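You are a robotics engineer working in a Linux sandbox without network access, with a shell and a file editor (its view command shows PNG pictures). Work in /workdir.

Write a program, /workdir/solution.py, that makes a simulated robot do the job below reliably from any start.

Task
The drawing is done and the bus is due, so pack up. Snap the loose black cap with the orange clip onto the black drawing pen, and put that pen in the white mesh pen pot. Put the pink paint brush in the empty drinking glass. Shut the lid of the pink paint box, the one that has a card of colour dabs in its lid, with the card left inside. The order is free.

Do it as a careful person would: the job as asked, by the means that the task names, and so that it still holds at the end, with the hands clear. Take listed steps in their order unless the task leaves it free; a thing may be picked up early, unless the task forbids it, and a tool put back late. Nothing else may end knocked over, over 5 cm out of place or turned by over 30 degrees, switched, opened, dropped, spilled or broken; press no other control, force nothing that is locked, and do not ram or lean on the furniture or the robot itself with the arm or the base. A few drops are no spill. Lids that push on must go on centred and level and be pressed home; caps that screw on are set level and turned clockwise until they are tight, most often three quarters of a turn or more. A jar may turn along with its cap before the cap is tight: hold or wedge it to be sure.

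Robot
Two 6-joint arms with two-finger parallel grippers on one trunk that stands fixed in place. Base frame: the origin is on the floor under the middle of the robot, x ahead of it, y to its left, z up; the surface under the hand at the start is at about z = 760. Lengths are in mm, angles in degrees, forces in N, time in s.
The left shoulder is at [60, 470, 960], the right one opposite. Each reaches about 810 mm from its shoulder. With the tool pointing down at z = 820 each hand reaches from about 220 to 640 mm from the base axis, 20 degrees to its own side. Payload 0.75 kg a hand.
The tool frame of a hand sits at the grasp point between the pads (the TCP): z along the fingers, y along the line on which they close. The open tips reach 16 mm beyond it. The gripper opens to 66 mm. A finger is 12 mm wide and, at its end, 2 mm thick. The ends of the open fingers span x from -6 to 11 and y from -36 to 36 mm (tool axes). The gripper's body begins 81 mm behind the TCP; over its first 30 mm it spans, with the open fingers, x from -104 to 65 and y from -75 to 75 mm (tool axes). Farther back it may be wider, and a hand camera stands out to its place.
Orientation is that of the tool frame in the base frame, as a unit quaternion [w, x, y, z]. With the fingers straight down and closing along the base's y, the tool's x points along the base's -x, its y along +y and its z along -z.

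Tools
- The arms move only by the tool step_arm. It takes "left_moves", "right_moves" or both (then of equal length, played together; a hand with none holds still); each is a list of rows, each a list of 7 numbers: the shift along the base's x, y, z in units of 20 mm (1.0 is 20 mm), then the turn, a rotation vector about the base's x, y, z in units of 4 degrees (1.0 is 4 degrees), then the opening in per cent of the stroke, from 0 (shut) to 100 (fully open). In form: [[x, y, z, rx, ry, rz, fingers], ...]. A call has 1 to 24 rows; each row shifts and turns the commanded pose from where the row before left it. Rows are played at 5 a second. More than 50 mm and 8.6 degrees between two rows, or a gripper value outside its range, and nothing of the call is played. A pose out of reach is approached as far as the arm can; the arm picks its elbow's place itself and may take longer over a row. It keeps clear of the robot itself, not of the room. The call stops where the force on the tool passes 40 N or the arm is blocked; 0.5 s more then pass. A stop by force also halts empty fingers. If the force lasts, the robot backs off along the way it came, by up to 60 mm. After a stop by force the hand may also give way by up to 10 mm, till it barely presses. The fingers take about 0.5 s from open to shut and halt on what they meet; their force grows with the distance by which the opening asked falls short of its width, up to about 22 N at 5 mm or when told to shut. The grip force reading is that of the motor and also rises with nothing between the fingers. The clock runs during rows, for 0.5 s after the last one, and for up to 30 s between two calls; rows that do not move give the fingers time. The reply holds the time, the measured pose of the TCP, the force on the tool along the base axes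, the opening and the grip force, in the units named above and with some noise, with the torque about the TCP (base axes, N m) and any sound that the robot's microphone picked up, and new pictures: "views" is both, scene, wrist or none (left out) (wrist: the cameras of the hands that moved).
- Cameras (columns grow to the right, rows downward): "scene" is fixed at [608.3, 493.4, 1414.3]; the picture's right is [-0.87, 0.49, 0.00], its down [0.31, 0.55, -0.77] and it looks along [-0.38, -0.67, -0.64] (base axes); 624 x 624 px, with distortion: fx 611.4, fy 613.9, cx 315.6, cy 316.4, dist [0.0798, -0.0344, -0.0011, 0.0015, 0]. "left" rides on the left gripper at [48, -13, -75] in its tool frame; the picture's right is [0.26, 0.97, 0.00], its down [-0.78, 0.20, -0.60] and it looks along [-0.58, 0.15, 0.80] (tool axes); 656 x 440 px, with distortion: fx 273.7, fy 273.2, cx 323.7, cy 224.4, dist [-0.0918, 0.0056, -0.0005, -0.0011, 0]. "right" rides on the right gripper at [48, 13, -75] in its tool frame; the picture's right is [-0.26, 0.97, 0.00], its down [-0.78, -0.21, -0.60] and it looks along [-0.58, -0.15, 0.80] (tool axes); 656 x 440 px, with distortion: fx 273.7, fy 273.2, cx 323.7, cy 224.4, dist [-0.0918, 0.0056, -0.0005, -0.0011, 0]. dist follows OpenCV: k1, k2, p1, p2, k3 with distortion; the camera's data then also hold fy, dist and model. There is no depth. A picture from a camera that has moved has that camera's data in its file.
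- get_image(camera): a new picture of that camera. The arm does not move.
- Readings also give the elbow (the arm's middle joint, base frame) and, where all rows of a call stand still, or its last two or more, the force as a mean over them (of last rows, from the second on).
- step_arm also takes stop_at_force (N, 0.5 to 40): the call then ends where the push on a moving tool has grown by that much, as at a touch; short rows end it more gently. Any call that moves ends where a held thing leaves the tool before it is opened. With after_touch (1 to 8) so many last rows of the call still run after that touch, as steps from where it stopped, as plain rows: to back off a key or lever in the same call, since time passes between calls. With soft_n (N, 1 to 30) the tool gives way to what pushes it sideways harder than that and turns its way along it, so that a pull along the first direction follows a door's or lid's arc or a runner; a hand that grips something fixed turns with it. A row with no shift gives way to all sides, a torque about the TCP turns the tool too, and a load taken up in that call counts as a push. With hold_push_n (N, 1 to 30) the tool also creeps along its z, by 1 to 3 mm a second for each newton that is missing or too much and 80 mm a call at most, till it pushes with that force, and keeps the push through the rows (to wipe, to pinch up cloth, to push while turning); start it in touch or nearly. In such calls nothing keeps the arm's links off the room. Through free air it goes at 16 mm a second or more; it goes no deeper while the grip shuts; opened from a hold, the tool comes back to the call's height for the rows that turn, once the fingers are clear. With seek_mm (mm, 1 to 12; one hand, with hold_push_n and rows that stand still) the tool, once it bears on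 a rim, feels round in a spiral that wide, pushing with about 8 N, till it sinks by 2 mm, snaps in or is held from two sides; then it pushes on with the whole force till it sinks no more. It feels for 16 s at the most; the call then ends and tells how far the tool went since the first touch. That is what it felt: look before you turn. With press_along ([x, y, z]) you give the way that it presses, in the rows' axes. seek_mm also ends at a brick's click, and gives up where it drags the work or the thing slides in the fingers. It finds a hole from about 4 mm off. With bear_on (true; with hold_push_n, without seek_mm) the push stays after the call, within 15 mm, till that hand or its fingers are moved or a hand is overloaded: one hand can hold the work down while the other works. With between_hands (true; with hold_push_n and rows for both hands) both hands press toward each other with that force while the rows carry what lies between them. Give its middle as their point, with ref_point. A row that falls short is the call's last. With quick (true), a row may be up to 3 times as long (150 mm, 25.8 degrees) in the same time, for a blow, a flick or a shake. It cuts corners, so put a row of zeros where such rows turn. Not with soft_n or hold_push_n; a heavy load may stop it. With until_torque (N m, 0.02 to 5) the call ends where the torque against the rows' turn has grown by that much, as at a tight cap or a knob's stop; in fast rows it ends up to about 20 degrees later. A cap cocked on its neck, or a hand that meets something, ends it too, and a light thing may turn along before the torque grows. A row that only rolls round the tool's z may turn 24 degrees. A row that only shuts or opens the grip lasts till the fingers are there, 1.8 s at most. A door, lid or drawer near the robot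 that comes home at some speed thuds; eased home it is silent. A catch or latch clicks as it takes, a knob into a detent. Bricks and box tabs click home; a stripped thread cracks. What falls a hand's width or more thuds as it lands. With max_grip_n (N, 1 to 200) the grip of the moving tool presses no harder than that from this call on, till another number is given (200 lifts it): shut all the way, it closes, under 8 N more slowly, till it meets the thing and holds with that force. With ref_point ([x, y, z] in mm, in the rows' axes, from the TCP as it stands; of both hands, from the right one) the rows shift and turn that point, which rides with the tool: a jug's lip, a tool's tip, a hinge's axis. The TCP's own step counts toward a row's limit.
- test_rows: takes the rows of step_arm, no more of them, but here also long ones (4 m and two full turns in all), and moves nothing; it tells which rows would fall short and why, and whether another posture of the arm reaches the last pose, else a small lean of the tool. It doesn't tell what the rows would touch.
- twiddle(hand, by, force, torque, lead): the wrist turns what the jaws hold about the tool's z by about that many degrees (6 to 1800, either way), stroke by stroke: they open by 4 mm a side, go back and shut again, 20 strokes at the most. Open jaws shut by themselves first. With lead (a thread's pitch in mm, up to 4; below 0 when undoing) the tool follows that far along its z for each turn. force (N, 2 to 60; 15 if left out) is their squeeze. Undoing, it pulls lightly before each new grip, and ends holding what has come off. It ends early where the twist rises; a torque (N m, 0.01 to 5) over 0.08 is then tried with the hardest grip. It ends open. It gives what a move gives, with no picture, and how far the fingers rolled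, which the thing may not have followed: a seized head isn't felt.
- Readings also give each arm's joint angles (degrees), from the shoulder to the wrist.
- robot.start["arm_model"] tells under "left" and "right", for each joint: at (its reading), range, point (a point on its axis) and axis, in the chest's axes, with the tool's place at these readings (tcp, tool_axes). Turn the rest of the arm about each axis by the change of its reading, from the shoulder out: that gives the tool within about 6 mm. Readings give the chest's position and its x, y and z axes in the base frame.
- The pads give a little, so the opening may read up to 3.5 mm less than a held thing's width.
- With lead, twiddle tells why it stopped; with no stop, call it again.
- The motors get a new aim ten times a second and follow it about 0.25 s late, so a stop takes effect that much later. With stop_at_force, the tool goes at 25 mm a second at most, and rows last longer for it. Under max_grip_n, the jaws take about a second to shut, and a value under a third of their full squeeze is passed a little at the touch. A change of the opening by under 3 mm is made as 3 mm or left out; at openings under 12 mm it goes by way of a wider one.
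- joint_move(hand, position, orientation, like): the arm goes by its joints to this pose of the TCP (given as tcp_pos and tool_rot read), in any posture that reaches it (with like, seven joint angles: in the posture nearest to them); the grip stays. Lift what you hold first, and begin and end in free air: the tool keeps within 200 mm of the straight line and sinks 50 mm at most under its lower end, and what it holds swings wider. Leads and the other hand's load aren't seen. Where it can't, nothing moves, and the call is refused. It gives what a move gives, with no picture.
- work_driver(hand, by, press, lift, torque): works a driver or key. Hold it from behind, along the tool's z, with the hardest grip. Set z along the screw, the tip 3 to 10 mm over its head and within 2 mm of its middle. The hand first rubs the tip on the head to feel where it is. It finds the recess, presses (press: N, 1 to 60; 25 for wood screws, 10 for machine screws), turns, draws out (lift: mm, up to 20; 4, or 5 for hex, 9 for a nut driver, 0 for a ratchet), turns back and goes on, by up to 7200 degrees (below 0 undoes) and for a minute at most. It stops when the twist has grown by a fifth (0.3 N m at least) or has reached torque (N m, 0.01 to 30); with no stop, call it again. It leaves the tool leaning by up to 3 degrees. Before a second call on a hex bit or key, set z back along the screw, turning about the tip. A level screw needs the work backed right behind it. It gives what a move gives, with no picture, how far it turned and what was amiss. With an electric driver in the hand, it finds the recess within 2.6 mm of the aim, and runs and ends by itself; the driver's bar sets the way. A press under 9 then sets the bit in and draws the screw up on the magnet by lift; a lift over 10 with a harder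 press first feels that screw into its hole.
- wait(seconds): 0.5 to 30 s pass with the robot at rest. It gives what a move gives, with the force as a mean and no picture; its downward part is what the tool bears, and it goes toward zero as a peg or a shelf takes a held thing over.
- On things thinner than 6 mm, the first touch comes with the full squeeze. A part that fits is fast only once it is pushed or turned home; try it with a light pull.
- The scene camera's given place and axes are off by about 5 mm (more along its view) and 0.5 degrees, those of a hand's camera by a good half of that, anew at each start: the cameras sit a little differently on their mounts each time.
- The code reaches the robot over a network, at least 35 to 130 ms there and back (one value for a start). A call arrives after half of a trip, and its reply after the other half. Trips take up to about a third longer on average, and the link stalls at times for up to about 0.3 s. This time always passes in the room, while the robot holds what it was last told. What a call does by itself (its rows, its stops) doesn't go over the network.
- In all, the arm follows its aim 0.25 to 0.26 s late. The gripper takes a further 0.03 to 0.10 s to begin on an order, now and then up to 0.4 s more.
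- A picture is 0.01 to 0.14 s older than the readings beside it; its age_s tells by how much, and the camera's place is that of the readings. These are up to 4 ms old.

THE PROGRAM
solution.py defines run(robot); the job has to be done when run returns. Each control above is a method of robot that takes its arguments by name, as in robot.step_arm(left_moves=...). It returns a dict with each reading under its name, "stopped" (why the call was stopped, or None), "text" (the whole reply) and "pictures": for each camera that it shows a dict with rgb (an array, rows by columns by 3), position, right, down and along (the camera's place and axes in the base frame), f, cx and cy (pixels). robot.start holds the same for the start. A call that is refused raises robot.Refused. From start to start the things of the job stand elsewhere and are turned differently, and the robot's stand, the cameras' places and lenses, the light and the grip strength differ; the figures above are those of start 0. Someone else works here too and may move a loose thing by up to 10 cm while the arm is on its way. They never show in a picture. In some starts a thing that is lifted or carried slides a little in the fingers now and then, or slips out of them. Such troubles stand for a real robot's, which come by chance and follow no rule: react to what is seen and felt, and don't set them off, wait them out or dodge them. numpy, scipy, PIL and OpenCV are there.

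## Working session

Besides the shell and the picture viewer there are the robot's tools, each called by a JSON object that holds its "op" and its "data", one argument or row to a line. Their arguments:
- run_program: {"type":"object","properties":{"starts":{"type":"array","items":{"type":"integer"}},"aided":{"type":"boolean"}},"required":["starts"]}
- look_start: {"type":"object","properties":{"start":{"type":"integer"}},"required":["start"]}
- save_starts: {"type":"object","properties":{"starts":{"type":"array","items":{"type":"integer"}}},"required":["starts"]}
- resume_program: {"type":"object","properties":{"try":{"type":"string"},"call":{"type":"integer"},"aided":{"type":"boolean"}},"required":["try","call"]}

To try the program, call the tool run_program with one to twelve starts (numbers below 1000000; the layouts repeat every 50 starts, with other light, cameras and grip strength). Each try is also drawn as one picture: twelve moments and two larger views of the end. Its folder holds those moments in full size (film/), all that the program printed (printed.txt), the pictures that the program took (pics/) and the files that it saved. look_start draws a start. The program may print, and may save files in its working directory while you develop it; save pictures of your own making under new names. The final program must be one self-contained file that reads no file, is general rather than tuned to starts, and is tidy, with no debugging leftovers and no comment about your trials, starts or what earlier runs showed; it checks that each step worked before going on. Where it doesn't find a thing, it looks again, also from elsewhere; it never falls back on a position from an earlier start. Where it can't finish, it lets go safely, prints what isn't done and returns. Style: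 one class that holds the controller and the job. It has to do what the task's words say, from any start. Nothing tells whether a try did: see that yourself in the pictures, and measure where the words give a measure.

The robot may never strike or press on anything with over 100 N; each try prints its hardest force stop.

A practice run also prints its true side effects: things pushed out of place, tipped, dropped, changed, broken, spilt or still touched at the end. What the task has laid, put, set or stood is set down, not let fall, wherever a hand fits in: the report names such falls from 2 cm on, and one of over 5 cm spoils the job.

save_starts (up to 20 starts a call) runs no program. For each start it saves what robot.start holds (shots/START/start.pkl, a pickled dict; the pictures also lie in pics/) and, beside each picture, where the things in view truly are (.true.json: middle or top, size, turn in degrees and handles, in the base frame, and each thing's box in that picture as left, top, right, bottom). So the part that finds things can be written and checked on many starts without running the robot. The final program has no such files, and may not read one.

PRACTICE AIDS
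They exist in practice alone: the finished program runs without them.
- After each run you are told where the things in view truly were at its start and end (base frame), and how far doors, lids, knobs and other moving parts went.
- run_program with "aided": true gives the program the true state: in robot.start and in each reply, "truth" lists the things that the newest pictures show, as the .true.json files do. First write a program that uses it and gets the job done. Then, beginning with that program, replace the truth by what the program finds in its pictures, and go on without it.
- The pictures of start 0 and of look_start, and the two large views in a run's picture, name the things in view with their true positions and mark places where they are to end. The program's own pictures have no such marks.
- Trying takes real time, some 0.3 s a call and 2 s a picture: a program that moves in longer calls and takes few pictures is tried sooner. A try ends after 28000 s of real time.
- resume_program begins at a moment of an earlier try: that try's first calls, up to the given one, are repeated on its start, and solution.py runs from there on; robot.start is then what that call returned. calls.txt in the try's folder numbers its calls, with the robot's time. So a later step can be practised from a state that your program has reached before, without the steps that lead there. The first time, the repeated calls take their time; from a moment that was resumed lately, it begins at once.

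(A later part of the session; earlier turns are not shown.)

```bash
cd /workdir; sed -n 672,1075p dev/core.py; cat dev/t28.py
```

```text
    # -------------------------------------------------------------- planning

    def best_of(self, rate, low, high, count=1200):
        """A random search for the values to which rate() gives the plan of the highest score."""
        low, high = np.array([low, high], float)
        best = None
        for index in range(3 * count):
            values = self.random.uniform(low, high)
            if best and index > 0.6 * count:
                values = np.clip(best.values + 0.2 * (values - (low + high) / 2), low, high)
            plan = rate(*values)
            if plan and (not best or plan.score > best.score):
                best, plan.values = plan, values
            if best and index > count and (index - count) % (count // 3) == 0:
                break
        return best

    def ease(self, hand, poses, opening=None, ignore=(), needed=3):
        """A plan for a run of tool poses, scored by how far it keeps from limits and things; None if too near."""
        postures = [self.inverse(hand, *pose) for pose in poses]
        margin = min(self.joint_margin(hand, q) for q in postures)
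        if margin < 4 or abs(np.diff(postures, axis=0)).max(initial=0) > 50:
            return None
        gap = min(self.gaps(hand, q, opening, ignore).min() for q in postures)
        if gap < needed:
            return None
        berth = min(self.berth(self.spheres(hand, q, opening)) for q in postures)
        return Record(hand=hand, poses=poses, postures=postures,
                      score=min(margin, 22) + min(gap, 18) + min(berth, 0) / 15)

    # --------------------------------------------------------------- cameras

    def look(self, hand, shown=None):
        """A new picture of a hand's camera, with the camera's place and the picture's features."""
        self.note(self.robot.wait(seconds=0.5))
        self.check_loads()
        picture = self.robot.get_image(camera=hand)["pictures"][hand]
        view = Record(camera=hand, q=self.arm[hand].read, rgb=picture["rgb"].astype(np.float32),
                      focal=np.array([picture["f"], picture["fy"]]),
                      middle=np.array([picture["cx"], picture["cy"]]),
                      dist=np.array(picture["dist"], float))
        view.place, view.axes = self.hand_camera(hand, view.q)
        view.maps = self.features(view.rgb, self.free_sight(view, shown))
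        return view

    def hand_camera(self, hand, reading):
        """Place and axes of a hand's camera at these joint readings."""
        arm = self.arm[hand]
        tcp, axes = self.forward(hand, reading + arm.offset)
        return (tcp + axes @ (arm.lens + arm.lens_axes @ arm.mount[:3]),
                axes @ arm.lens_axes @ rotation(arm.mount[3:]))

    def vantages(self, hand, target, distances, count, accept, busy):
        """Postures, as unlike each other as can be, from which a hand's camera has a free sight of a point.

        They keep out of the way of the postures that the other arm is busy in.
        """
        arm, other = self.arm[hand], self.other(hand)
        outward = bearing(target - arm.shoulder)
        busy = busy or [self.joints(other)]
        blocking = self.spheres(other, busy[0], loaded=False)
        swept = np.vstack([self.spheres(other, q) for q in busy])
        aimed_at = [name for name, vessel in self.vessels.items() if np.linalg.norm((target - vessel.place)[:2]) < 50]
        postures, roomy = [], []
        for _ in range(6000):
            yaw, pitch, roll, spin = self.random.uniform([-45, -15, -40, -110], [45, 75, 40, 110])
            axes = turn(Z, outward + yaw) @ turn(X, roll) @ turn(Y, 180 - pitch) @ turn(Z, spin)
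            aside = [-0.22, self.random.uniform(-0.6, 0.6), 1] if arm.load else [-0.35, -0.13 * arm.side, 1]
            sight = axes @ unit(np.array(aside))
            if not accept(sight):
                continue
            distance = self.random.uniform(*distances)
            q = self.inverse(hand, target - sight * distance - axes @ arm.lens, axes)
            if abs(q[3]) > 130 or self.joint_margin(hand, q) < 10:
                continue
            line = np.c_[target - np.linspace(25, distance - 30, 16)[:, None] * sight, np.zeros(16)]
            opening = None if arm.load else STROKE
            own = self.spheres(hand, q, opening)
            if (self.gaps(hand, q, opening).min() > 25 and self.sphere_gap(own, swept) > 25
                    and self.sphere_gap(line, own[2 * len(FINGER) + len(BODY):]) > 8
                    and self.sphere_gap(line, blocking) > 3
                    and (not self.rods or self.room_gaps(line, [*RODS, *aimed_at]).min() > 1)
                    and (not arm.load or own[0, 0] > self.lane.front - 30)):
                postures.append(q)
                roomy += [q] * bool(self.berth(own) > 5)
                if len(roomy) == 14 * count:
                    break
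        postures = roomy if len(roomy) > 2 * count else postures
        if not postures:
            return []
        scaled = np.array(postures) * [2, 1.5, 1, 1, 1.5, 0.6]
        chosen = [np.abs(postures - self.joints(hand)).max(1).argmin()]
        while len(chosen) < min(count, len(postures)):
            chosen.append(np.linalg.norm(scaled[:, None] - scaled[chosen], axis=2).min(1).argmax())
        return sorted((postures[i] for i in chosen), key=lambda q: abs(q[5] - postures[chosen[0]][5]))

    def look_at(self, hand, target, distances, count, accept, shown=None, busy=None):
        """Pictures of a point from several sides, along lines of sight that are accepted."""
        views = []
        for q in self.vantages(hand, target, distances, count, accept, busy):
            try:
                self.travel(hand, q)
            except Slip:
                raise
            except Trouble:
                continue
            if not self.arm[hand].load and self.arm[hand].opening < STROKE:
                self.grip(hand, STROKE)
            views.append(self.look(hand, shown))
        return views

    def watch_over(self, plan, target, nearest, accept):
        """Posts the idle hand where it can watch a plan being carried out; gives its first picture in a list."""
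        for near in range(nearest, 400, 80):
            views = self.look_at(self.other(plan.hand), target, (near, near + 80), 1, accept, plan.hand, plan.postures)
            if views:
                return views
        self.park(self.other(plan.hand))
        return []

    @staticmethod
    def project(view, points, camera=None):
        """Pixels of points; those behind or far beside the camera go off the picture."""
        place, axes = camera or (view.place, view.axes)
        local = (points - place) @ axes
        depth = local[..., 2]
        x, y = (local[..., i] / np.maximum(depth, 1e-3) for i in (0, 1))
        square = x * x + y * y
        k1, k2, p1, p2, k3 = view.dist
        radial = 1 + square * (k1 + square * (k2 + square * k3))
        bent = np.stack([x * radial + 2 * p1 * x * y + p2 * (square + 2 * x * x),
                         y * radial + p1 * (square + 2 * y * y) + 2 * p2 * x * y], axis=-1)
        return np.where(((depth > 1) & (square < 4.5))[..., None], bent * view.focal + view.middle, -1e4)

    @staticmethod
    def rays(view, pixels):
        matrix = np.array([[view.focal[0], 0, view.middle[0]], [0, view.focal[1], view.middle[1]], [0, 0, 1]])
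        flat = cv2.undistortPointsIter(np.asarray(pixels, float).reshape(-1, 1, 2), matrix, view.dist,
                                       None, None, (cv2.TERM_CRITERIA_COUNT, 20, 0))[:, 0]
        rays = np.c_[flat, np.ones(len(flat))] @ view.axes.T
        return rays / np.linalg.norm(rays, axis=1, keepdims=True)

    def unproject(self, view, pixels, height):
        """The points at this height that the pixels show."""
        rays = self.rays(view, pixels)
        return view.place + rays * (height - view.place[2]) / rays[:, 2:]

    def cover(self, view, mask, points):
        """Clears a mask where a view shows the solid that these points span."""
        pixels = self.project(view, points)
        pixels = pixels[pixels[:, 0] > -5e3]
        if len(pixels):
            cv2.fillConvexPoly(mask, cv2.convexHull(pixels.astype(np.int32)), 0)

    def free_sight(self, view, shown=None):
        """1 where a view is not blocked by the arms or their loads, bar the load of the hand shown."""
        mask = np.ones(view.rgb.shape[:2], np.float32)
        circle = np.exp(2j * np.pi * np.arange(12) / 12)[:, None]
        for hand in HANDS:
            tcp, axes = self.pose(hand)
            half = self.state[hand + "_grip_width"] / 2
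            corners = np.array([[x, half + y, z] for z, low, high, outer in FINGER_OUTLINE
                                for x in (low, high) for y in (-2, outer)])
            edges = np.vstack([np.linspace(a, b, 8) for a, b in itertools.combinations(corners, 2)])
            for side in (-1, 1):
                self.cover(view, mask, tcp + (edges * [1, side, 1]) @ axes.T)
            spheres = self.spheres(hand, self.joints(hand), loaded=False)[2 * len(FINGER):] * (hand != view.camera)
            if self.arm[hand].load and hand != shown:
                spheres = np.vstack([spheres, self.rod_spheres(self.held(hand)) + [0, 0, 0, 3]])
            for sphere in spheres[spheres[:, 3] > 0]:
                across = frame(sphere[:3] - view.place, view.axes[:, 0])
                ring = circle.real * across[:, 0] + circle.imag * across[:, 1]
                self.cover(view, mask, sphere[:3] + 1.2 * sphere[3] * ring)
        return mask

    @staticmethod
    def features(rgb, mask):
        """Maps of what the things are told by, in the order of TONE to SEEN."""
        smooth = blur(rgb, 0.6) + 15
        red, green, blue = np.log(smooth).transpose(2, 0, 1)
        tone = np.log(smooth.mean(2))
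        ground = cv2.morphologyEx(tone, cv2.MORPH_OPEN, np.ones((9, 9), np.uint8))
        glint = (tone - ground - 0.25) / 0.9 * (ground < 4.7) - 2 * abs(red - blue - blur(red - blue, 6))
        orange = np.minimum(red - green, green - blue) / 0.3 - 1
        orange -= 3 * np.maximum(cv2.morphologyEx(orange, cv2.MORPH_OPEN, np.ones((15, 15), np.uint8)) + 0.5, 0)
        pink = np.minimum(red - green, 2 * (blue - green) + 0.4) / 0.4 - 0.7
        black = np.minimum((5.15 - np.maximum(red, blue)) / 0.4, 2 - abs(red - blue) / 0.35)
        return np.dstack([tone, *np.clip([glint, orange, pink, black], 0, 1), mask]).astype(np.float32)

    def sample(self, view, image, points):
        """An image's values where these points lie; zero off the picture."""
        pixels = self.project(view, points).astype(np.float32)
        values = cv2.remap(image, pixels.reshape(len(pixels), -1, 2), None, cv2.INTER_LINEAR)
        return values.reshape(pixels.shape[:-1] + image.shape[2:])

    @staticmethod
    def level_grid(low, high, height, step):
        """Points of a level rectangle: rows run along x, columns along y."""
        x, y = np.meshgrid(np.arange(low[0], high[0], step), np.arange(low[1], high[1], step), indexing="ij")
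        return np.stack([x, y, np.full_like(x, height)], axis=-1)

    # ------------------------------------------- the paint box and calibration

    def pan_template(self, yaw, step):
        """The tray of pans from above, as level_grid would show it, and its mask."""
        reach = 84.0
        local = self.level_grid([-reach] * 2, [reach + step / 2] * 2, 0.0, step / 2)[..., :2]
        local = local @ turn(Z, yaw)[:2, :2] + PANS.mean(0)[:2]
        offset = np.abs(local[:, :, None] - PANS[:, :2]) - [8.5, 7.5]
        nearest = offset.max(-1).argmin(-1)
        outside = offset.max(-1).min(-1)
        image = np.where((outside < 0)[..., None], PAN_COLOURS[nearest], 225)
        return blur(image, 1.2)[::2, ::2], (outside < 6)[::2, ::2].astype(np.float32)

    def pan_candidates(self, view, low, high, yaws):
        """Poses at which a view shows a tray of paint pans, the best first."""
        step = 3.0
        grid = self.level_grid(low, high, TABLE + PANS[0, 2], step / 2)
        image = blur(self.sample(view, view.rgb, grid), 1.2)[::2, ::2]
        grid = grid[::2, ::2]
        image -= blur(image.mean(2), 5)[..., None]
        found = []
        for yaw in yaws:
            template, mask = self.pan_template(yaw, step)
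            template -= (blur(template.mean(2) * mask, 5) / (blur(mask, 5) + 1e-6))[..., None]
            template = (template - template[mask > 0].mean(0)) * mask[..., None]
            energy = cv2.matchTemplate((image ** 2).sum(2), mask, cv2.TM_CCORR) + 300 * mask.sum()
            score = cv2.matchTemplate(image, template, cv2.TM_CCORR) / np.sqrt(energy * (template ** 2).sum())
            for _ in range(2):
                row, column = np.unravel_index(score.argmax(), score.shape)
                middle = grid[row + len(mask) // 2, column + len(mask) // 2]
                found.append(Record(score=score[row, column], yaw=yaw, lid=0.0,
                                    place=middle - turn(Z, yaw) @ PANS.mean(0)))
                score[max(row - 25, 0):row + 25, max(column - 25, 0):column + 25] = -1
        best = []
        for box in sorted(found, key=lambda box: -box.score):
            if box.score > 0.3 and all(np.linalg.norm(box.place - kept.place) > 100 for kept in best):
                best.append(box)
        return best

    def pan_pixels(self, view, box):
        """Which pans a view shows and where, from a rough pose of the box in it."""
        darkest = blur(view.rgb.min(2), 0.6)
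        tray = cv2.morphologyEx(darkest, cv2.MORPH_CLOSE, np.ones((41, 41), np.uint8))
        _, _, stats, centres = cv2.connectedComponentsWithStats(
            (darkest < 0.6 * tray).astype(np.uint8), connectivity=4)
        pans = box.place + PANS @ turn(Z, box.yaw).T
        camera = view.place, view.axes
        for tolerance in (0.45, 0.3, 0.15, 0.08):
            pixels = self.project(view, pans, camera)
            spans = np.stack([self.project(view, pans + turn(Z, box.yaw) @ side, camera) - pixels
                              for side in (17 * X, 15 * Y)], axis=-1)
            area = np.abs(np.linalg.det(spans)) + 1e-6
            apart = np.linalg.norm(pixels[:, None] - centres, axis=2)
            apart[np.abs(np.log(stats[:, 4] / area[:, None])) > 0.4] = np.inf
            good = apart.min(1) < tolerance * np.sqrt(area)
            if good.sum() < 12:
                return None
            seen = centres[apart.argmin(1)[good]]

            def moved(change):
                twist = rotation(change[3:])
                return box.place + twist @ (view.place - box.place) + change[:3], twist @ view.axes

            change = least_squares(lambda change: (self.project(view, pans[good], moved(change)) - seen).ravel(),
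                                   np.zeros(6), loss="soft_l1").x
            camera = moved(change)
        return Record(view=view, pans=PANS[good], pixels=seen, camera=camera)

    def sight_pans(self, view, turned=9):
        """The pans as a view shows them, near where the box was last seen and turned by so much at most."""
        box = self.box
        yaws = box.yaw + np.arange(-turned, turned + 1, 3)
        for rough in self.pan_candidates(view, box.place - 200, box.place + 200, yaws)[:1]:
            return self.pan_pixels(view, rough)
        return None

    def box_pose(self, sighting):
        """The place and the turn of the box whose pans were sighted."""
        sighting.view.place, sighting.view.axes = self.hand_camera(sighting.view.camera, sighting.view.q)
        seen = self.unproject(sighting.view, sighting.pixels, TABLE + PANS[0, 2])
        a, b = (points[:, 0] + 1j * points[:, 1] for points in (sighting.pans, seen))
        yaw = np.angle(np.vdot(a - a.mean(), b - b.mean()), deg=True)
        return seen.mean(0) - turn(Z, yaw) @ sighting.pans.mean(0), yaw

    def check_box(self, views):
        """Notes where views show the open box, and raises if that is not where it was."""
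        for sighting in filter(None, (self.sight_pans(view, 60) for view in views)):
            before = Record(**vars(self.box))
            self.box.place, self.box.yaw = self.box_pose(sighting)
            angle, contrast = self.lid_opening(sighting.view, self.box)
            if contrast > 25 and abs(angle - self.box.lid) > 8:
                self.box.lid = angle
            if (np.linalg.norm(self.box.place - before.place) > 8 or abs(self.box.yaw - before.yaw) > 4
                    or self.box.lid != before.lid):
                raise Trouble("the paint box has been moved")

    def lid_opening(self, view, box, camera=None):
        """The angle at which a view shows the card of dabs in a box's lid, and how clearly."""
        paint = blur(view.rgb.max(2) - view.rgb.min(2) + (255 - view.rgb.min(2)) / 2, 0.7)
        seen = Record(**{**vars(view), **dict(zip(("place", "axes"), camera or ()))})
        best = 0.0, 0.0
        for angle in np.arange(40, 186, 1.5):
            hinge, axes = self.lid_frame(box, angle)
            dabs, between = (self.sample(seen, paint, hinge + (DABS + shift) @ axes.T)
                             for shift in ([0, 0, 0], [10, 8.5, 0]))
            if (seen.place - hinge) @ axes[:, 2] < 0:
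                best = max(best, (np.median((dabs - between) * (between > 0)), angle))
        return best[::-1]

    def find_box(self):
        """Looks from above for a tray of pans with a card of dabs in its lid."""
        for ahead, side, tilt in itertools.product((250, 300), (170, -170, 330, -330), (8, 25)):
            hand = HANDS[side < 0]
            self.park(self.other(hand))
            self.travel(hand, self.inverse(hand, np.array([ahead, side, 1070.0]), turn(Y, -tilt) @ frame(-Z, -X)))
            view = self.look(hand)
            for box in self.pan_candidates(view, [200, side - 400], [800, side + 400], np.arange(-180, 180, 6))[:3]:
                sighting = self.pan_pixels(view, box)
                if sighting:
                    box.lid, contrast = self.lid_opening(view, box, sighting.camera)
                    if contrast > 25:
                        self.box = box
                        return self.mark_lane(self.lane.sighting if self.lane else sighting)
        raise Trouble("the paint box with the card of dabs was not found")

    def mark_lane(self, sighting):
        """The stretch of table, beside the box as first sighted, to which the arms keep when they are low."""
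        (x, y, _), _ = self.box_pose(sighting)
        self.lane = Record(front=x - 60, left=y + 210, right=y - 640, sighting=sighting)

    def fit_calibration(self, sightings):
        """Fits the arms' errors and the box's pose to the pans seen; gives each sighting's miss."""
        spread = np.r_[np.tile([2, 0.7, 0.7, 3, 3, 3, 2, 2, 7, 0.3, 0.3, 0.3, 0.5, 0.5], 2), 100, 100, 20]
        place, yaw = self.box.place, self.box.yaw

        def misses(values):
            for arm, own in zip(self.arm.values(), values[:28].reshape(2, 14)):
                arm.offset, arm.mount, arm.stand = own[:6], own[6:12], rotation([*own[12:], 0])
            self.box.place, self.box.yaw = place + [*values[28:30], 0], yaw + values[30]
            return [self.project(each.view, self.box.place + each.pans @ turn(Z, self.box.yaw).T,
                                 self.hand_camera(each.view.camera, each.view.q)) - each.pixels
                    for each in sightings]

        def residuals(values):
            # A shift of the whole grid in a picture is mostly play in the joints.
            parts = [np.r_[(miss - miss.mean(0)).ravel() / 0.25, miss.mean(0) / 0.4] for miss in misses(values)]
            return np.r_[np.concatenate(parts), values / spread]

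        values = least_squares(residuals, np.zeros(31), x_scale=spread).x
        return np.array([np.sqrt((miss ** 2).sum(1).mean()) for miss in misses(values)])

    def calibrate(self):
        """Finds where the hands and their cameras truly are, with the pans as the target."""
        sightings = []
        for hand in HANDS:
            self.park(self.other(hand))
            axes = turn(Z, self.box.yaw)
            views = self.look_at(hand, self.box.place + axes @ PANS.mean(0), (190, 320), 9,
                                 lambda sight: sight[2] < -0.6 and sight @ axes[:, 0] > -0.15)
            sightings += filter(None, map(self.sight_pans, views))
        while min(sum(each.view.camera == hand for each in sightings) for hand in HANDS) >= 6:
            errors = self.fit_calibration(sightings)
            if errors.max() < 2:
                for each in sightings:
                    each.view.place, each.view.axes = self.hand_camera(each.view.camera, each.view.q)
                self.box.lid = max((self.lid_opening(each.view, self.box) for each in sightings),
                                   key=lambda found: found[1])[0]
                return self.mark_lane(self.lane.sighting)
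            sightings.pop(errors.argmax())
        raise Trouble("too few good views of the paint pans")

    def survey(self):
        """Pictures that cover the table where the hands may work."""
        views = []
        for hand in HANDS[::-1]:
            self.make_way(self.other(hand), self.box.place - 200 * Y)
            for y in np.arange(self.lane.right + 130, self.lane.left - 150, 140):
                for x in self.lane.front + np.array([30, 190]):
                    if (y > 50) == (hand == "left"):
                        views += self.look_at(hand, np.array([x, y, TABLE]), (250, 300), 1,
                                              lambda sight: sight[2] < -0.85)
        if not views:
            raise Trouble("no hand gets a view of the table")
        return views

    # ------------------------------------------------------ finding the things

    def from_above(self, views, low, high, height, step):
        """A level grid, and for each view its feature maps on that grid and their weights."""
        grid = self.level_grid(low, high, height, step)
        layers = []
        for view in views:
            maps = self.sample(view, view.maps, grid)
            seen = cv2.erode(maps[..., SEEN], np.ones((3, 3))) > 0.99
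            layers.append((maps, seen * np.minimum(1, (200 / np.linalg.norm(grid - view.place, axis=2)) ** 2)))
        return grid, layers

    def work_area(self):
        return [self.lane.front - 100, self.lane.right], [self.lane.front + 350, self.lane.left]

    def locate_vessel(self, name, views, low, high, glance=False):
        """Where, between two corners, views show a circle of edges at the height of a vessel's rim most clearly.
from dry import *
for k in (16,28):
  for off in ([0,0,0],[15,15,0],[30,30,0]):
    job=offline(k,Dry).setup(k); job.rods={}; job.vessels={}; job.box.place=job.box.place+off; job.lane.left+=off[1]; job.lane.right+=off[1]
    out=[]
    for d in ((190,320),(280,400),(360,480)):
        t0=time.process_time(); v=job.vantages('right',job.box.place+PANS.mean(0),d,9,lambda s:s[2]<-.6 and s[0]>-.15,None)
        out.append('%s: %d spread %s %.1fs'%(d,len(v),np.round(np.std(v,axis=0)) if v else '',time.process_time()-t0))
    print(k,off,job.arm['right'].shoulder.round(),*out,sep=' | ')
```

```bash
cd /workdir; sed -n 150,672p dev/core.py
```

```text
class PackUp:
    """The controller and the job."""

    def __init__(self, robot):
        self.robot = robot
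        self.state = robot.start
        self.random = np.random.default_rng(0)
        self.arm = {hand: self.describe_arm(hand) for hand in HANDS}
        self.note(robot.start)
        for hand, arm in self.arm.items():
            arm.aim = arm.read + 0.75 * self.lead(hand, arm.read, 0)
        self.box = None
        self.lane = None
        self.vessels = {}
        self.rods = {}  # the slim things that are on the table, as last seen
        self.homes = {}  # where each was taken from
        self.stood = {}  # the vessel over which each has left a hand
        self.alarms = collections.Counter()  # how often each thing has lately seemed to have moved
        self.heard = ""

    # ------------------------------------------------------------ kinematics

    def describe_arm(self, hand):
        """An arm's dimensions and the state that its controller keeps."""
        model = self.state["arm_model"][hand]
        point = np.array(model["point"])
        upper = point[3] - point[1]
        picture = self.state["pictures"][hand]
        tcp, axes = self.read_pose(hand)
        return Record(
            side=np.sign(model["axis"][0][2]),
            shoulder=point[1] + self.state["chest position"],
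            upper=np.linalg.norm(upper),
            crank=angle_between(upper, Z) - model["at"][1],
            fore=np.linalg.norm(point[5] - point[3]),
            tool=np.linalg.norm(model["tcp"] - point[5]),
            limits=np.delete(np.array(model["range"]), 2, axis=0),
            lens=axes.T @ (picture["position"] - tcp),
            lens_axes=axes.T @ frame(picture["along"], picture["right"]),
            offset=np.zeros(6),     # true minus read joint angles
            stand=np.eye(3),        # how the arm's base is tilted
            mount=np.zeros(6),      # the camera's shift and turn on its mount
            read=None,              # the joint angles as read
            aim=None,               # the commanded joint angles
            adrift=False,           # whether the robot has changed the command by itself
            way=np.zeros(6),        # the way each joint was last driven
            opening=STROKE,
            load=None,              # the slim thing that it holds, in tool axes
            passing=False)          # whether it holds that only to pass it on

    def chain(self, hand, q, stand=None):
        """Each joint's place and axis, then the TCP's place and axes."""
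        arm = self.arm[hand]
        base = (arm.stand if stand is None else stand) @ turn(Z, arm.side * q[0])
        elbow = arm.shoulder + arm.upper * base @ turn(Y, q[1] + arm.crank)[:, 2]
        fore = base @ turn(Y, q[1] + q[2]) @ turn(Z, arm.side * q[3])
        wrist = elbow + arm.fore * fore[:, 2]
        tool = fore @ turn(Y, q[4]) @ turn(Z, arm.side * q[5])
        places = np.array([arm.shoulder, arm.shoulder, elbow, wrist, wrist, wrist])
        axes = np.array([arm.side * base[:, 2], base[:, 1], base[:, 1], arm.side * fore[:, 2],
                         fore[:, 1], arm.side * tool[:, 2]])
        return places, axes, wrist + arm.tool * tool[:, 2], tool

    def forward(self, hand, q):
        return self.chain(hand, q)[2:]

    def nominal(self, hand, q):
        """The pose that the robot itself reckons for these joint readings."""
        return self.chain(hand, q, np.eye(3))[2:]

    def jacobian(self, hand, q):
        places, axes, tcp, _ = self.chain(hand, q)
        return np.vstack([np.radians(np.cross(axes, tcp - places)).T, axes.T])

    def inverse(self, hand, tcp, axes):
        """Joint angles for a pose, whether or not they are within the limits."""
        arm = self.arm[hand]
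        wrist = (tcp - arm.tool * axes[:, 2] - arm.shoulder) @ arm.stand
        span = np.linalg.norm(wrist)
        inner = [np.degrees(np.arccos(np.clip((a * a + span * span - b * b) / (2 * a * span), -1, 1)))
                 for a, b in ((arm.upper, arm.fore), (arm.fore, arm.upper))]
        slope = angle_between(wrist, Z)
        shoulder = slope - inner[0] - arm.crank
        rest = (arm.stand @ turn(Z, bearing(wrist)) @ turn(Y, slope + inner[1])).T @ axes
        return np.array([arm.side * bearing(wrist), shoulder, slope + inner[1] - shoulder,
                         arm.side * bearing(rest[:, 2]), angle_between(rest[:, 2], Z),
                         arm.side * bearing([-rest[2, 0], rest[2, 1]])])

    def joint_margin(self, hand, q):
        """Degrees left to the nearest limit, stretched elbow or straight wrist."""
        arm = self.arm[hand]
        low, high = arm.limits.T + [[4], [-4]]
        low[2] = arm.crank + 19
        low[4] = 14
        return min((q - low).min(), (high - q).min())

    def read_pose(self, hand):
        w, x, y, z = self.state[hand + "_tool_rot"]
        return np.array(self.state[hand + "_tcp_pos"]), Rotation.from_quat([x, y, z, w]).as_matrix()

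    def motor_joints(self, hand):
        """The joint readings, refined by the finer reading of the tool's pose."""
        q = np.delete(self.state[hand + "_joint angles"], 2)
        tcp, axes = self.nominal(hand, q)
        read_tcp, read_axes = self.read_pose(hand)
        weight = np.array([0.6, 0.6, 0.6, 1, 1, 1])
        miss = np.r_[read_tcp - tcp, rotation_vector(read_axes @ axes.T)]
        system = np.vstack([weight[:, None] * self.jacobian(hand, q), np.eye(6)])
        return q + np.linalg.lstsq(system, np.r_[weight * miss, np.zeros(6)], rcond=None)[0]

    def note(self, reply):
        """Takes in the readings of a reply."""
        self.state = reply
        for hand, arm in self.arm.items():
            arm.read = self.motor_joints(hand)

    def joints(self, hand):
        return self.arm[hand].read + self.arm[hand].offset

    def pose(self, hand):
        return self.forward(hand, self.joints(hand))

    def held(self, hand):
        """A hand's load as it lies in the base frame."""
        load = self.arm[hand].load
        tcp, axes = self.pose(hand)
        return Record(name=load.name, end=tcp + axes @ load.end, axes=axes @ load.axes)

    @staticmethod
    def as_load(rod, tcp, axes):
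        """A slim thing in the axes of a tool that has shut on it, and so centred it."""
        local = axes.T @ rod.axes
        return Record(name=rod.name, end=axes.T @ (rod.end - tcp) * [1, 0, 1],
                      axes=frame(local[:, 2] * [1, 0, 1], local[:, 0]))

    @staticmethod
    def carrying(load, end, axis, closing):
        """The tool pose that has a load's end at a place and its axis and the fingers' closing along these."""
        axes = frame(axis, closing) @ frame(load.axes[:, 2], Y).T
        return end - axes @ load.end, axes

    @staticmethod
    def middle(rod):
        return rod.end + rod.axes[:, 2] * RODS[rod.name].length / 2

    # ------------------------------------------------------------- clearance

    @staticmethod
    def hand_spheres(opening):
        """Spheres round the gripper, in tool axes; the fingers' come first."""
        finger = FINGER + [0, opening / 2, 0, 0]
        return np.vstack([finger, finger * [1, -1, 1, 1], BODY])

    @staticmethod
    def rod_spheres(rod):
        kind = RODS[rod.name]
        along = np.linspace(kind.radius, kind.length - kind.radius, 16)[:, None]
        return np.c_[rod.end + along * rod.axes[:, 2], np.full(16, kind.radius)]

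    @staticmethod
    def rod_distance(rod, points):
        """How far points are from the axis of a slim thing."""
        along = np.clip((points - rod.end) @ rod.axes[:, 2], 0, RODS[rod.name].length)
        return np.linalg.norm(points - rod.end - along[..., None] * rod.axes[:, 2], axis=-1)

    def spheres(self, hand, q, opening=None, loaded=True):
        """Spheres round the gripper, the forearm and the load, which may have swivelled a little."""
        arm = self.arm[hand]
        places, _, tcp, axes = self.chain(hand, q)
        forearm = places[2] + np.linspace(0, 0.8, 5)[:, None] * (places[3] - places[2])
        local = [self.hand_spheres(arm.opening if opening is None else opening),
                 np.c_[(forearm - tcp) @ axes, np.full(5, 40)]]
        if loaded and arm.load:
            local.append(self.rod_spheres(arm.load))
            local[-1][:, 3] += 0.05 * np.linalg.norm(local[-1][:, :3], axis=1)
        local = np.vstack(local)
        return np.c_[tcp + local[:, :3] @ axes.T, local[:, 3]]

    def room_gaps(self, spheres, ignore=()):
        """How far spheres keep from each thing that stands on the table or beside it."""
        points = spheres[:, :3]
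        gaps = []

        def block(local, half):
            outside = np.abs(local) - half
            return np.linalg.norm(np.maximum(outside, 0), axis=1) + np.minimum(outside.max(1), 0)

        for name, vessel in self.vessels.items():
            if name not in ignore:
                local = np.c_[np.linalg.norm(points[:, :2] - vessel.place[:2], axis=1), points[:, 2] - TABLE]
                length = max((RODS[rod].length for rod in self.stood if self.stood[rod] == name), default=0)
                size = np.array([VESSELS[name].radius, VESSELS[name].height])
                gaps.append(block(local, size + max(length - 110, 0) * np.array([0.5, 1])))
        for name, rod in self.rods.items():
            if name not in ignore:
                gaps.append(self.rod_distance(rod, points) - RODS[name].radius)
        gaps.append(block(points, PLATFORM))
        if self.lane:
            for wall, side in ((self.lane.left, 1), (self.lane.right, -1)):
                middle = [self.lane.front + 1000, wall + 1000 * side, TABLE]
                gaps.append(block(points - middle, [1000, 1000, CLUTTER_HEIGHT]))
        if self.box and "box" not in ignore:
            local = (points - self.box.place) @ turn(Z, self.box.yaw)
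            gaps.append(block(local, [*BOX_HALF, BOX_HEIGHT]))
            hinge, axes = self.lid_frame(self.box, self.box.lid)
            half = np.array([LID_LENGTH / 2, BOX_HALF[1], LID_THICK / 2])
            gaps.append(block((points - hinge) @ axes - half * [-1, 0, 1], half))
        return (gaps - spheres[:, 3]).min(1)

    def berth(self, spheres):
        """How far spheres keep from wherever someone might move the vessels."""
        gaps = [np.maximum(np.linalg.norm(spheres[:, :2] - vessel.place[:2], axis=1) - VESSELS[name].radius - MOVED_BY,
                           spheres[:, 2] - TABLE - VESSELS[name].height) - spheres[:, 3]
                for name, vessel in self.vessels.items()]
        return np.min(gaps, initial=MOVED_BY)

    def gaps(self, hand, q, opening=None, ignore=()):
        """The distances from an arm to each thing, to the table and to the other arm.

        Things, the "table", the other "arm" and the "load" may be ignored; even
        so the gripper's body stays above whatever low clutter lies on the table.
        """
        own = self.spheres(hand, q, opening, "load" not in ignore)
        height = own[:, 2] - own[:, 3] - TABLE
        gaps = [*self.room_gaps(own, ignore), height[2 * len(FINGER):][:len(BODY)].min() - 22]
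        if len(self.vessels) < len(VESSELS):
            gaps.append(height.min() - VESSEL_ROOM)
        if "table" not in ignore:
            gaps.append(height.min() - 10)
        if "arm" not in ignore:
            gaps.append(self.sphere_gap(own, self.spheres(self.other(hand), self.joints(self.other(hand)))))
        return np.array(gaps)

    @staticmethod
    def sphere_gap(a, b):
        apart = np.linalg.norm(a[:, None, :3] - b[None, :, :3], axis=2)
        return (apart - a[:, None, 3] - b[None, :, 3]).min()

    @staticmethod
    def other(hand):
        return HANDS[1 - HANDS.index(hand)]

    @staticmethod
    def lid_frame(box, angle):
        """The hinge's middle and the lid's axes: it runs along -x, z is its outside."""
        axes = turn(Z, box.yaw)
        return box.place + axes @ [BOX_HALF[0], 0, BOX_HEIGHT], axes @ turn(Y, angle)

    # ---------------------------------------------------------------- motion

    def slack(self, hand, q):
        """How far each joint sags under its command, and how far friction lets it trail."""
        places, axes, _, tool = self.chain(hand, q)
        weights = np.array([0.0181 * (places[2] - places[0]), 0.0131 * (places[3] - places[2]), tool[:, 2]])
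        borne = np.array([weights[first:].sum(0) for first in (0, 0, 1, 2, 2, 2)])
        torque = (axes * np.cross(borne, Z)).sum(1)
        return -JOINT_GIVE * torque, JOINT_FRICTION + JOINT_LOAD_FRICTION * abs(torque)

    def lead(self, hand, q, way):
        """How far the command must be ahead of joints that slide this way (1, -1 or 0 for at rest)."""
        sag, trail = self.slack(hand, q)
        return way * trail - sag

    def neutral(self, hand):
        """The command under which an arm's joints neither pull nor push."""
        return self.arm[hand].read + self.lead(hand, self.arm[hand].read, 0)

    def rows(self, hand, aims):
        """The rows that take an arm's commanded joint angles through this list."""
        arm = self.arm[hand]
        poses = [self.nominal(hand, q) for q in [arm.aim, *aims]]
        return np.array([[*((tcp - tcp0) / 20), *(rotation_vector(axes @ axes0.T) / 4), 100 * arm.opening / STROKE]
                         for (tcp0, axes0), (tcp, axes) in zip(poses, poses[1:])]).tolist()

    def command(self, aims):
        """Takes the command of one arm or of both through a list of joint angles; tells whether it got through."""
        for first in range(0, max(map(len, aims.values())), 24):
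            part = {hand: path[first:first + 24] for hand, path in aims.items()}
            self.note(self.robot.step_arm(**{hand + "_moves": self.rows(hand, part[hand]) for hand in part}))
            self.heard += " ".join(line for line in self.state["text"].splitlines() if "heard" in line)
            halted = self.state["stopped"] or "out of reach" in self.state["text"]
            for hand, arm in self.arm.items():
                if halted:
                    arm.aim, arm.way, arm.adrift = self.neutral(hand), np.zeros(6), True
                elif hand in part:
                    arm.aim = part[hand][-1]
            self.check_loads()
            if halted:
                return False
        return True

    def check_loads(self):
        for hand, arm in self.arm.items():
            if arm.load and self.state[hand + "_grip_width"] < 2:
                raise Slip("the %s slipped out of the %s hand" % (self.write_off(hand), hand))

    def write_off(self, hand):
        """Takes a hand's load to be on the table below it from now on; gives its name."""
        rod, self.arm[hand].load = self.held(hand), None
        kind = RODS[rod.name]
        below = self.middle(rod) * [1, 1, 0] + TABLE * Z
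        if rod.name == "cap" and rod.axes[2, 2] > 0.7:
            end, axes = below, frame(Z, rod.axes[:, 0])
        else:
            axes = frame(heading(bearing(rod.axes[:, 2])), Z)
            end = below + kind.radius * Z - axes[:, 2] * kind.length / 2
        self.rods[rod.name] = Record(name=rod.name, end=end, axes=axes, score=0, sure=False)
        for name, vessel in self.vessels.items():
            if np.linalg.norm(below - vessel.place) < VESSELS[name].radius:
                self.stood[rod.name] = name
        return rod.name

    def follow(self, hand, path):
        """Drives an arm along a list of true joint angles, making up for sag and friction.

        A joint that only goes on a little keeps the lead that it has.
        """
        arm = self.arm[hand]
        if arm.adrift:
            self.relax(hand)
        last = first = self.joints(hand)
        kept = arm.aim - (last - arm.offset) - self.lead(hand, last, arm.way)
        aims = [arm.aim]
        for q in path:
            way = np.where(abs(q - last) > 0.02, np.sign(q - last), arm.way)
            kept *= (way == arm.way) & (abs(q - first) < 0.6)
            arm.way, last = way, q
            goal = q - arm.offset + self.lead(hand, q, way) + kept
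            aims += list(np.linspace(aims[-1], goal, self.row_count(hand, aims[-1], goal, 45, 8) + 1)[1:])
        return self.command({hand: aims[1:]})

    def row_count(self, hand, start, end, shift, twist):
        """How many rows of at most this shift and twist lie between two postures."""
        (tcp0, axes0), (tcp, axes) = self.forward(hand, start), self.forward(hand, end)
        return int(np.ceil(max(np.linalg.norm(tcp - tcp0) / shift,
                               np.linalg.norm(rotation_vector(axes @ axes0.T)) / twist, 1e-6)))

    def sweep(self, hand, start, end):
        """An eased path in joint space. A stretched elbow goes slowly, since its
        friction would else read as a blow on the tool."""
        marks = np.linspace(start, end, 9)
        pace = []
        for a, b in zip(marks, marks[1:]):
            elbow_step = np.interp(min(a[2], b[2]), [30, 70], [1.2, 7])
            pace.append(max(self.row_count(hand, a, b, 3, 0.65) / 10, abs(b[2] - a[2]) / elbow_step))
        count = int(sum(pace)) + 3
        speed = np.minimum(np.minimum(np.arange(count), np.arange(count)[::-1]) + 1, 3)
        parts = np.interp(np.cumsum(speed) / speed.sum(), np.cumsum([0, *pace]) / sum(pace), np.linspace(0, 1, 9))
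        return list(start + parts[:, None] * (end - start))

    def line(self, hand, start, end, step=10.0):
        """Joint angles along the straight line between two poses; None if out of reach."""
        shift, twist = end[0] - start[0], rotation_vector(end[1] @ start[1].T)
        count = int(max(np.linalg.norm(shift) / step, np.linalg.norm(twist) / 4)) + 1
        path = np.array([self.inverse(hand, start[0] + part * shift, rotation(part * twist) @ start[1])
                         for part in np.linspace(0, 1, count + 1)])
        if abs(np.diff(path, axis=0)).max() > 25 or min(self.joint_margin(hand, q) for q in path[1:]) < -3:
            return None
        return list(path[1:])

    def settle(self, hand, goal, tolerance=1.0, point=TIP * Z):
        """Nudges an arm until a point of its tool is where these joint angles would put it.

        The big joints move in jerks, so they are left alone once they are
        near, and the wrist takes up the rest across the fingers.
        """
        tcp, axes = self.forward(hand, goal)
        weight = np.zeros((6, 6))
        weight[:3, :3] = np.diag([1, 1, 0.4]) @ axes.T
        weight[:3, 3:] = weight[:3, :3] @ np.radians(np.cross(np.eye(3), axes @ point)).T
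        weight[3:, 3:] = 0.3 * np.eye(3)
        tries = np.zeros(6)
        for _ in range(5):
            q = self.joints(hand)
            now, now_axes = self.forward(hand, q)
            miss = weight @ np.r_[tcp - now, rotation_vector(axes @ now_axes.T)]
            if np.linalg.norm(miss) < tolerance:
                return
            jacobian = weight @ self.jacobian(hand, q)
            best = None
            for big in ([], [0], [1], [2], [0, 1], [0, 2], [1, 2], [0, 1, 2]):
                used = big + [3, 4, 5]
                step = np.zeros(6)
                step[used] = np.linalg.lstsq(jacobian[:, used], miss, rcond=None)[0]
                back = step * self.arm[hand].way < 0
                cost = np.linalg.norm(miss - jacobian @ step) + (0.15 + 0.25 * back)[big].sum()
                if best is None or cost < best[0]:
                    best = cost, step
            step = 0.85 * best[1] * (abs(best[1]) > 0.05)
            if not self.follow(hand, [q + step * (1 + 0.6 * tries)]):
                return
            stuck = abs(self.joints(hand) - q) < 0.3 * abs(step)
            tries = stuck * np.minimum(tries + 1, 2)

    def glide(self, hand, tcp, axes=None, step=10.0, tolerance=None):
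        """Moves the tool in a straight line."""
        start = self.pose(hand)
        path = self.line(hand, start, (tcp, start[1] if axes is None else axes), step)
        if path is None:
            raise Trouble("a straight move is out of reach")
        done = self.follow(hand, path)
        if done and tolerance:
            self.settle(hand, path[-1], tolerance)
        return done

    def route(self, hand, goal, roundabout=False):
        """The roomiest of some ways to these joint angles; None if none is clear. A load stays above the table."""
        start = self.joints(hand)
        loaded = bool(self.arm[hand].load)

        def room(q):
            to_edge = [self.forward(hand, q)[0][0] - self.lane.front + 55] if loaded else []
            return np.r_[self.gaps(hand, q), to_edge], self.berth(self.spheres(hand, q))

        def shortfall(q):
            """What the start or the goal is close to may be passed closely near there."""
            away = abs(ends - q).max(1)
            gaps, berth = room(q)
            wanted = np.minimum((end_gaps + 0.4 * away[:, None]).min(0) - 3, 35)
            if (gaps < np.minimum(wanted, 10)).any():
                return np.inf
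            return max(*(wanted - gaps), 0) + 0.15 * max(min(*(end_berths + 2 * away - 3), 10) - berth, 0)

        def raised(q, lift):
            tcp, axes = self.forward(hand, q)
            back = unit((self.arm[hand].shoulder - tcp) * [1, 1, 0])
            return self.inverse(hand, tcp + lift * (Z + 0.4 * back), axes)

        def detour(scatter):
            middle = raised((start + goal) / 2, self.random.uniform(0, 200)) + self.random.normal(0, scatter, 6)
            up, down = self.random.uniform(20, 120, 2)
            return [middle] if self.random.random() < 0.4 else [raised(start, up), middle, raised(goal, down)]

        ends = np.array([start, goal])
        end_gaps, end_berths = map(np.array, zip(room(start), room(goal)))
        lifts = (0, 50), (50, 0), (30, 80), (80, 30), (90, 90), (160, 160), (240, 240)
        routes = [] if roundabout else [[]] + [[raised(start, up), raised(goal, down)] for up, down in lifts]
        best, least = None, np.inf
        for index, marks in enumerate(itertools.chain(routes, map(detour, np.linspace(12, 40, 800)))):
            if best and index > 100:
                break
            if all(self.joint_margin(hand, q) > 0 for q in marks):
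                marks = [start, *marks, goal]
                path = [q for a, b in zip(marks, marks[1:]) for q in self.sweep(hand, a, b)]
                worst = 0
                for q in self.random.permutation(path + [(a + b) / 2 for a, b in zip(path, path[1:]) if loaded]):
                    worst = max(worst, shortfall(q))
                    if worst + len(path) / 5 >= least:
                        break
                else:
                    best, least = path, worst + len(path) / 5
                    if worst < 2:
                        break
        return best

    def travel(self, hand, goal, tolerance=None):
        """Takes an arm to these joint angles. A stop on the way may be mere friction, so it tries again."""
        for attempt in range(3):
            path = self.route(hand, goal, attempt == 2)
            if not path:
                raise Trouble("no clear way for the %s arm" % hand)
            if self.follow(hand, path):
                return self.settle(hand, goal, tolerance) if tolerance else None
        raise Trouble("the %s arm was stopped on its way" % hand)

    def press(self, forces):
        """Has one hand or both lean on what they touch with about the force given, without pushing it sideways."""
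        goals = {}
        for hand, force in forces.items():
            arm, q = self.arm[hand], self.joints(hand)
            torque = np.degrees(force @ self.jacobian(hand, q)[:3]) / 1000
            arm.way = np.clip(torque, -1, 1)
            goals[hand] = arm.read + self.lead(hand, q, arm.way) + 0.65 * JOINT_GIVE * torque
        count = max(self.row_count(hand, self.arm[hand].aim, goal, 4, 3) for hand, goal in goals.items())
        return self.command({hand: np.linspace(self.arm[hand].aim, goals[hand], count + 1)[1:] for hand in goals})

    def relax(self, *hands):
        """Takes the strain off arms. A command that is adrift is given anew as a whole pose."""
        for hand in hands:
            arm, goal = self.arm[hand], self.neutral(hand)
            if arm.adrift:
                tcp, axes = self.nominal(hand, goal)
                with contextlib.suppress(self.robot.Refused):
                    self.note(self.robot.joint_move(
                        hand=hand, position=tcp.tolist(), like=list(self.state[hand + "_joint angles"]),
                        orientation=np.roll(Rotation.from_matrix(axes).as_quat(), 1).tolist()))
                    arm.aim, arm.adrift = goal, bool(self.state["stopped"])
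        self.press({hand: np.zeros(3) for hand in hands})

    def grip(self, hand, opening):
        """Sets the fingers; gives the width that they come to."""
        arm = self.arm[hand]
        arm.opening = opening
        self.command({hand: [arm.aim]})
        return self.state[hand + "_grip_width"]

    def park(self, hand):
        arm = self.arm[hand]
        place = arm.shoulder + [190, 150 * arm.side, 150]
        q = self.inverse(hand, place, frame(-Z, -heading(35 * arm.side)))
        if abs(q - self.joints(hand)).max() > 5:
            self.travel(hand, q)

    def make_way(self, hand, point):
        """Takes a hand away from where the other is to work; a load stays low over the table."""
        if not self.arm[hand].load:
            return self.park(hand)
        _, axes = self.pose(hand)

        def rate(x, y, z, yaw):
            place = np.array([x, y, z])
            plan = self.ease(hand, [(place, turn(Z, yaw) @ axes)], needed=20)
            if plan:
                apart = np.linalg.norm(self.spheres(hand, plan.postures[0])[:, :2] - point[:2], axis=1).min()
                plan.score += min(apart, 190) / 2 - z / 10 - abs(plan.postures[0] - self.joints(hand)).max() / 6
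            return plan

        sideways = sorted(point[1] - self.arm[hand].side * np.array([80, 330]))
        plan = self.best_of(rate, [self.lane.front, sideways[0], TABLE + 50, -60],
                            [self.lane.front + 130, sideways[1], TABLE + 280, 60], 500)
        if plan:
            self.travel(hand, plan.postures[0])
```

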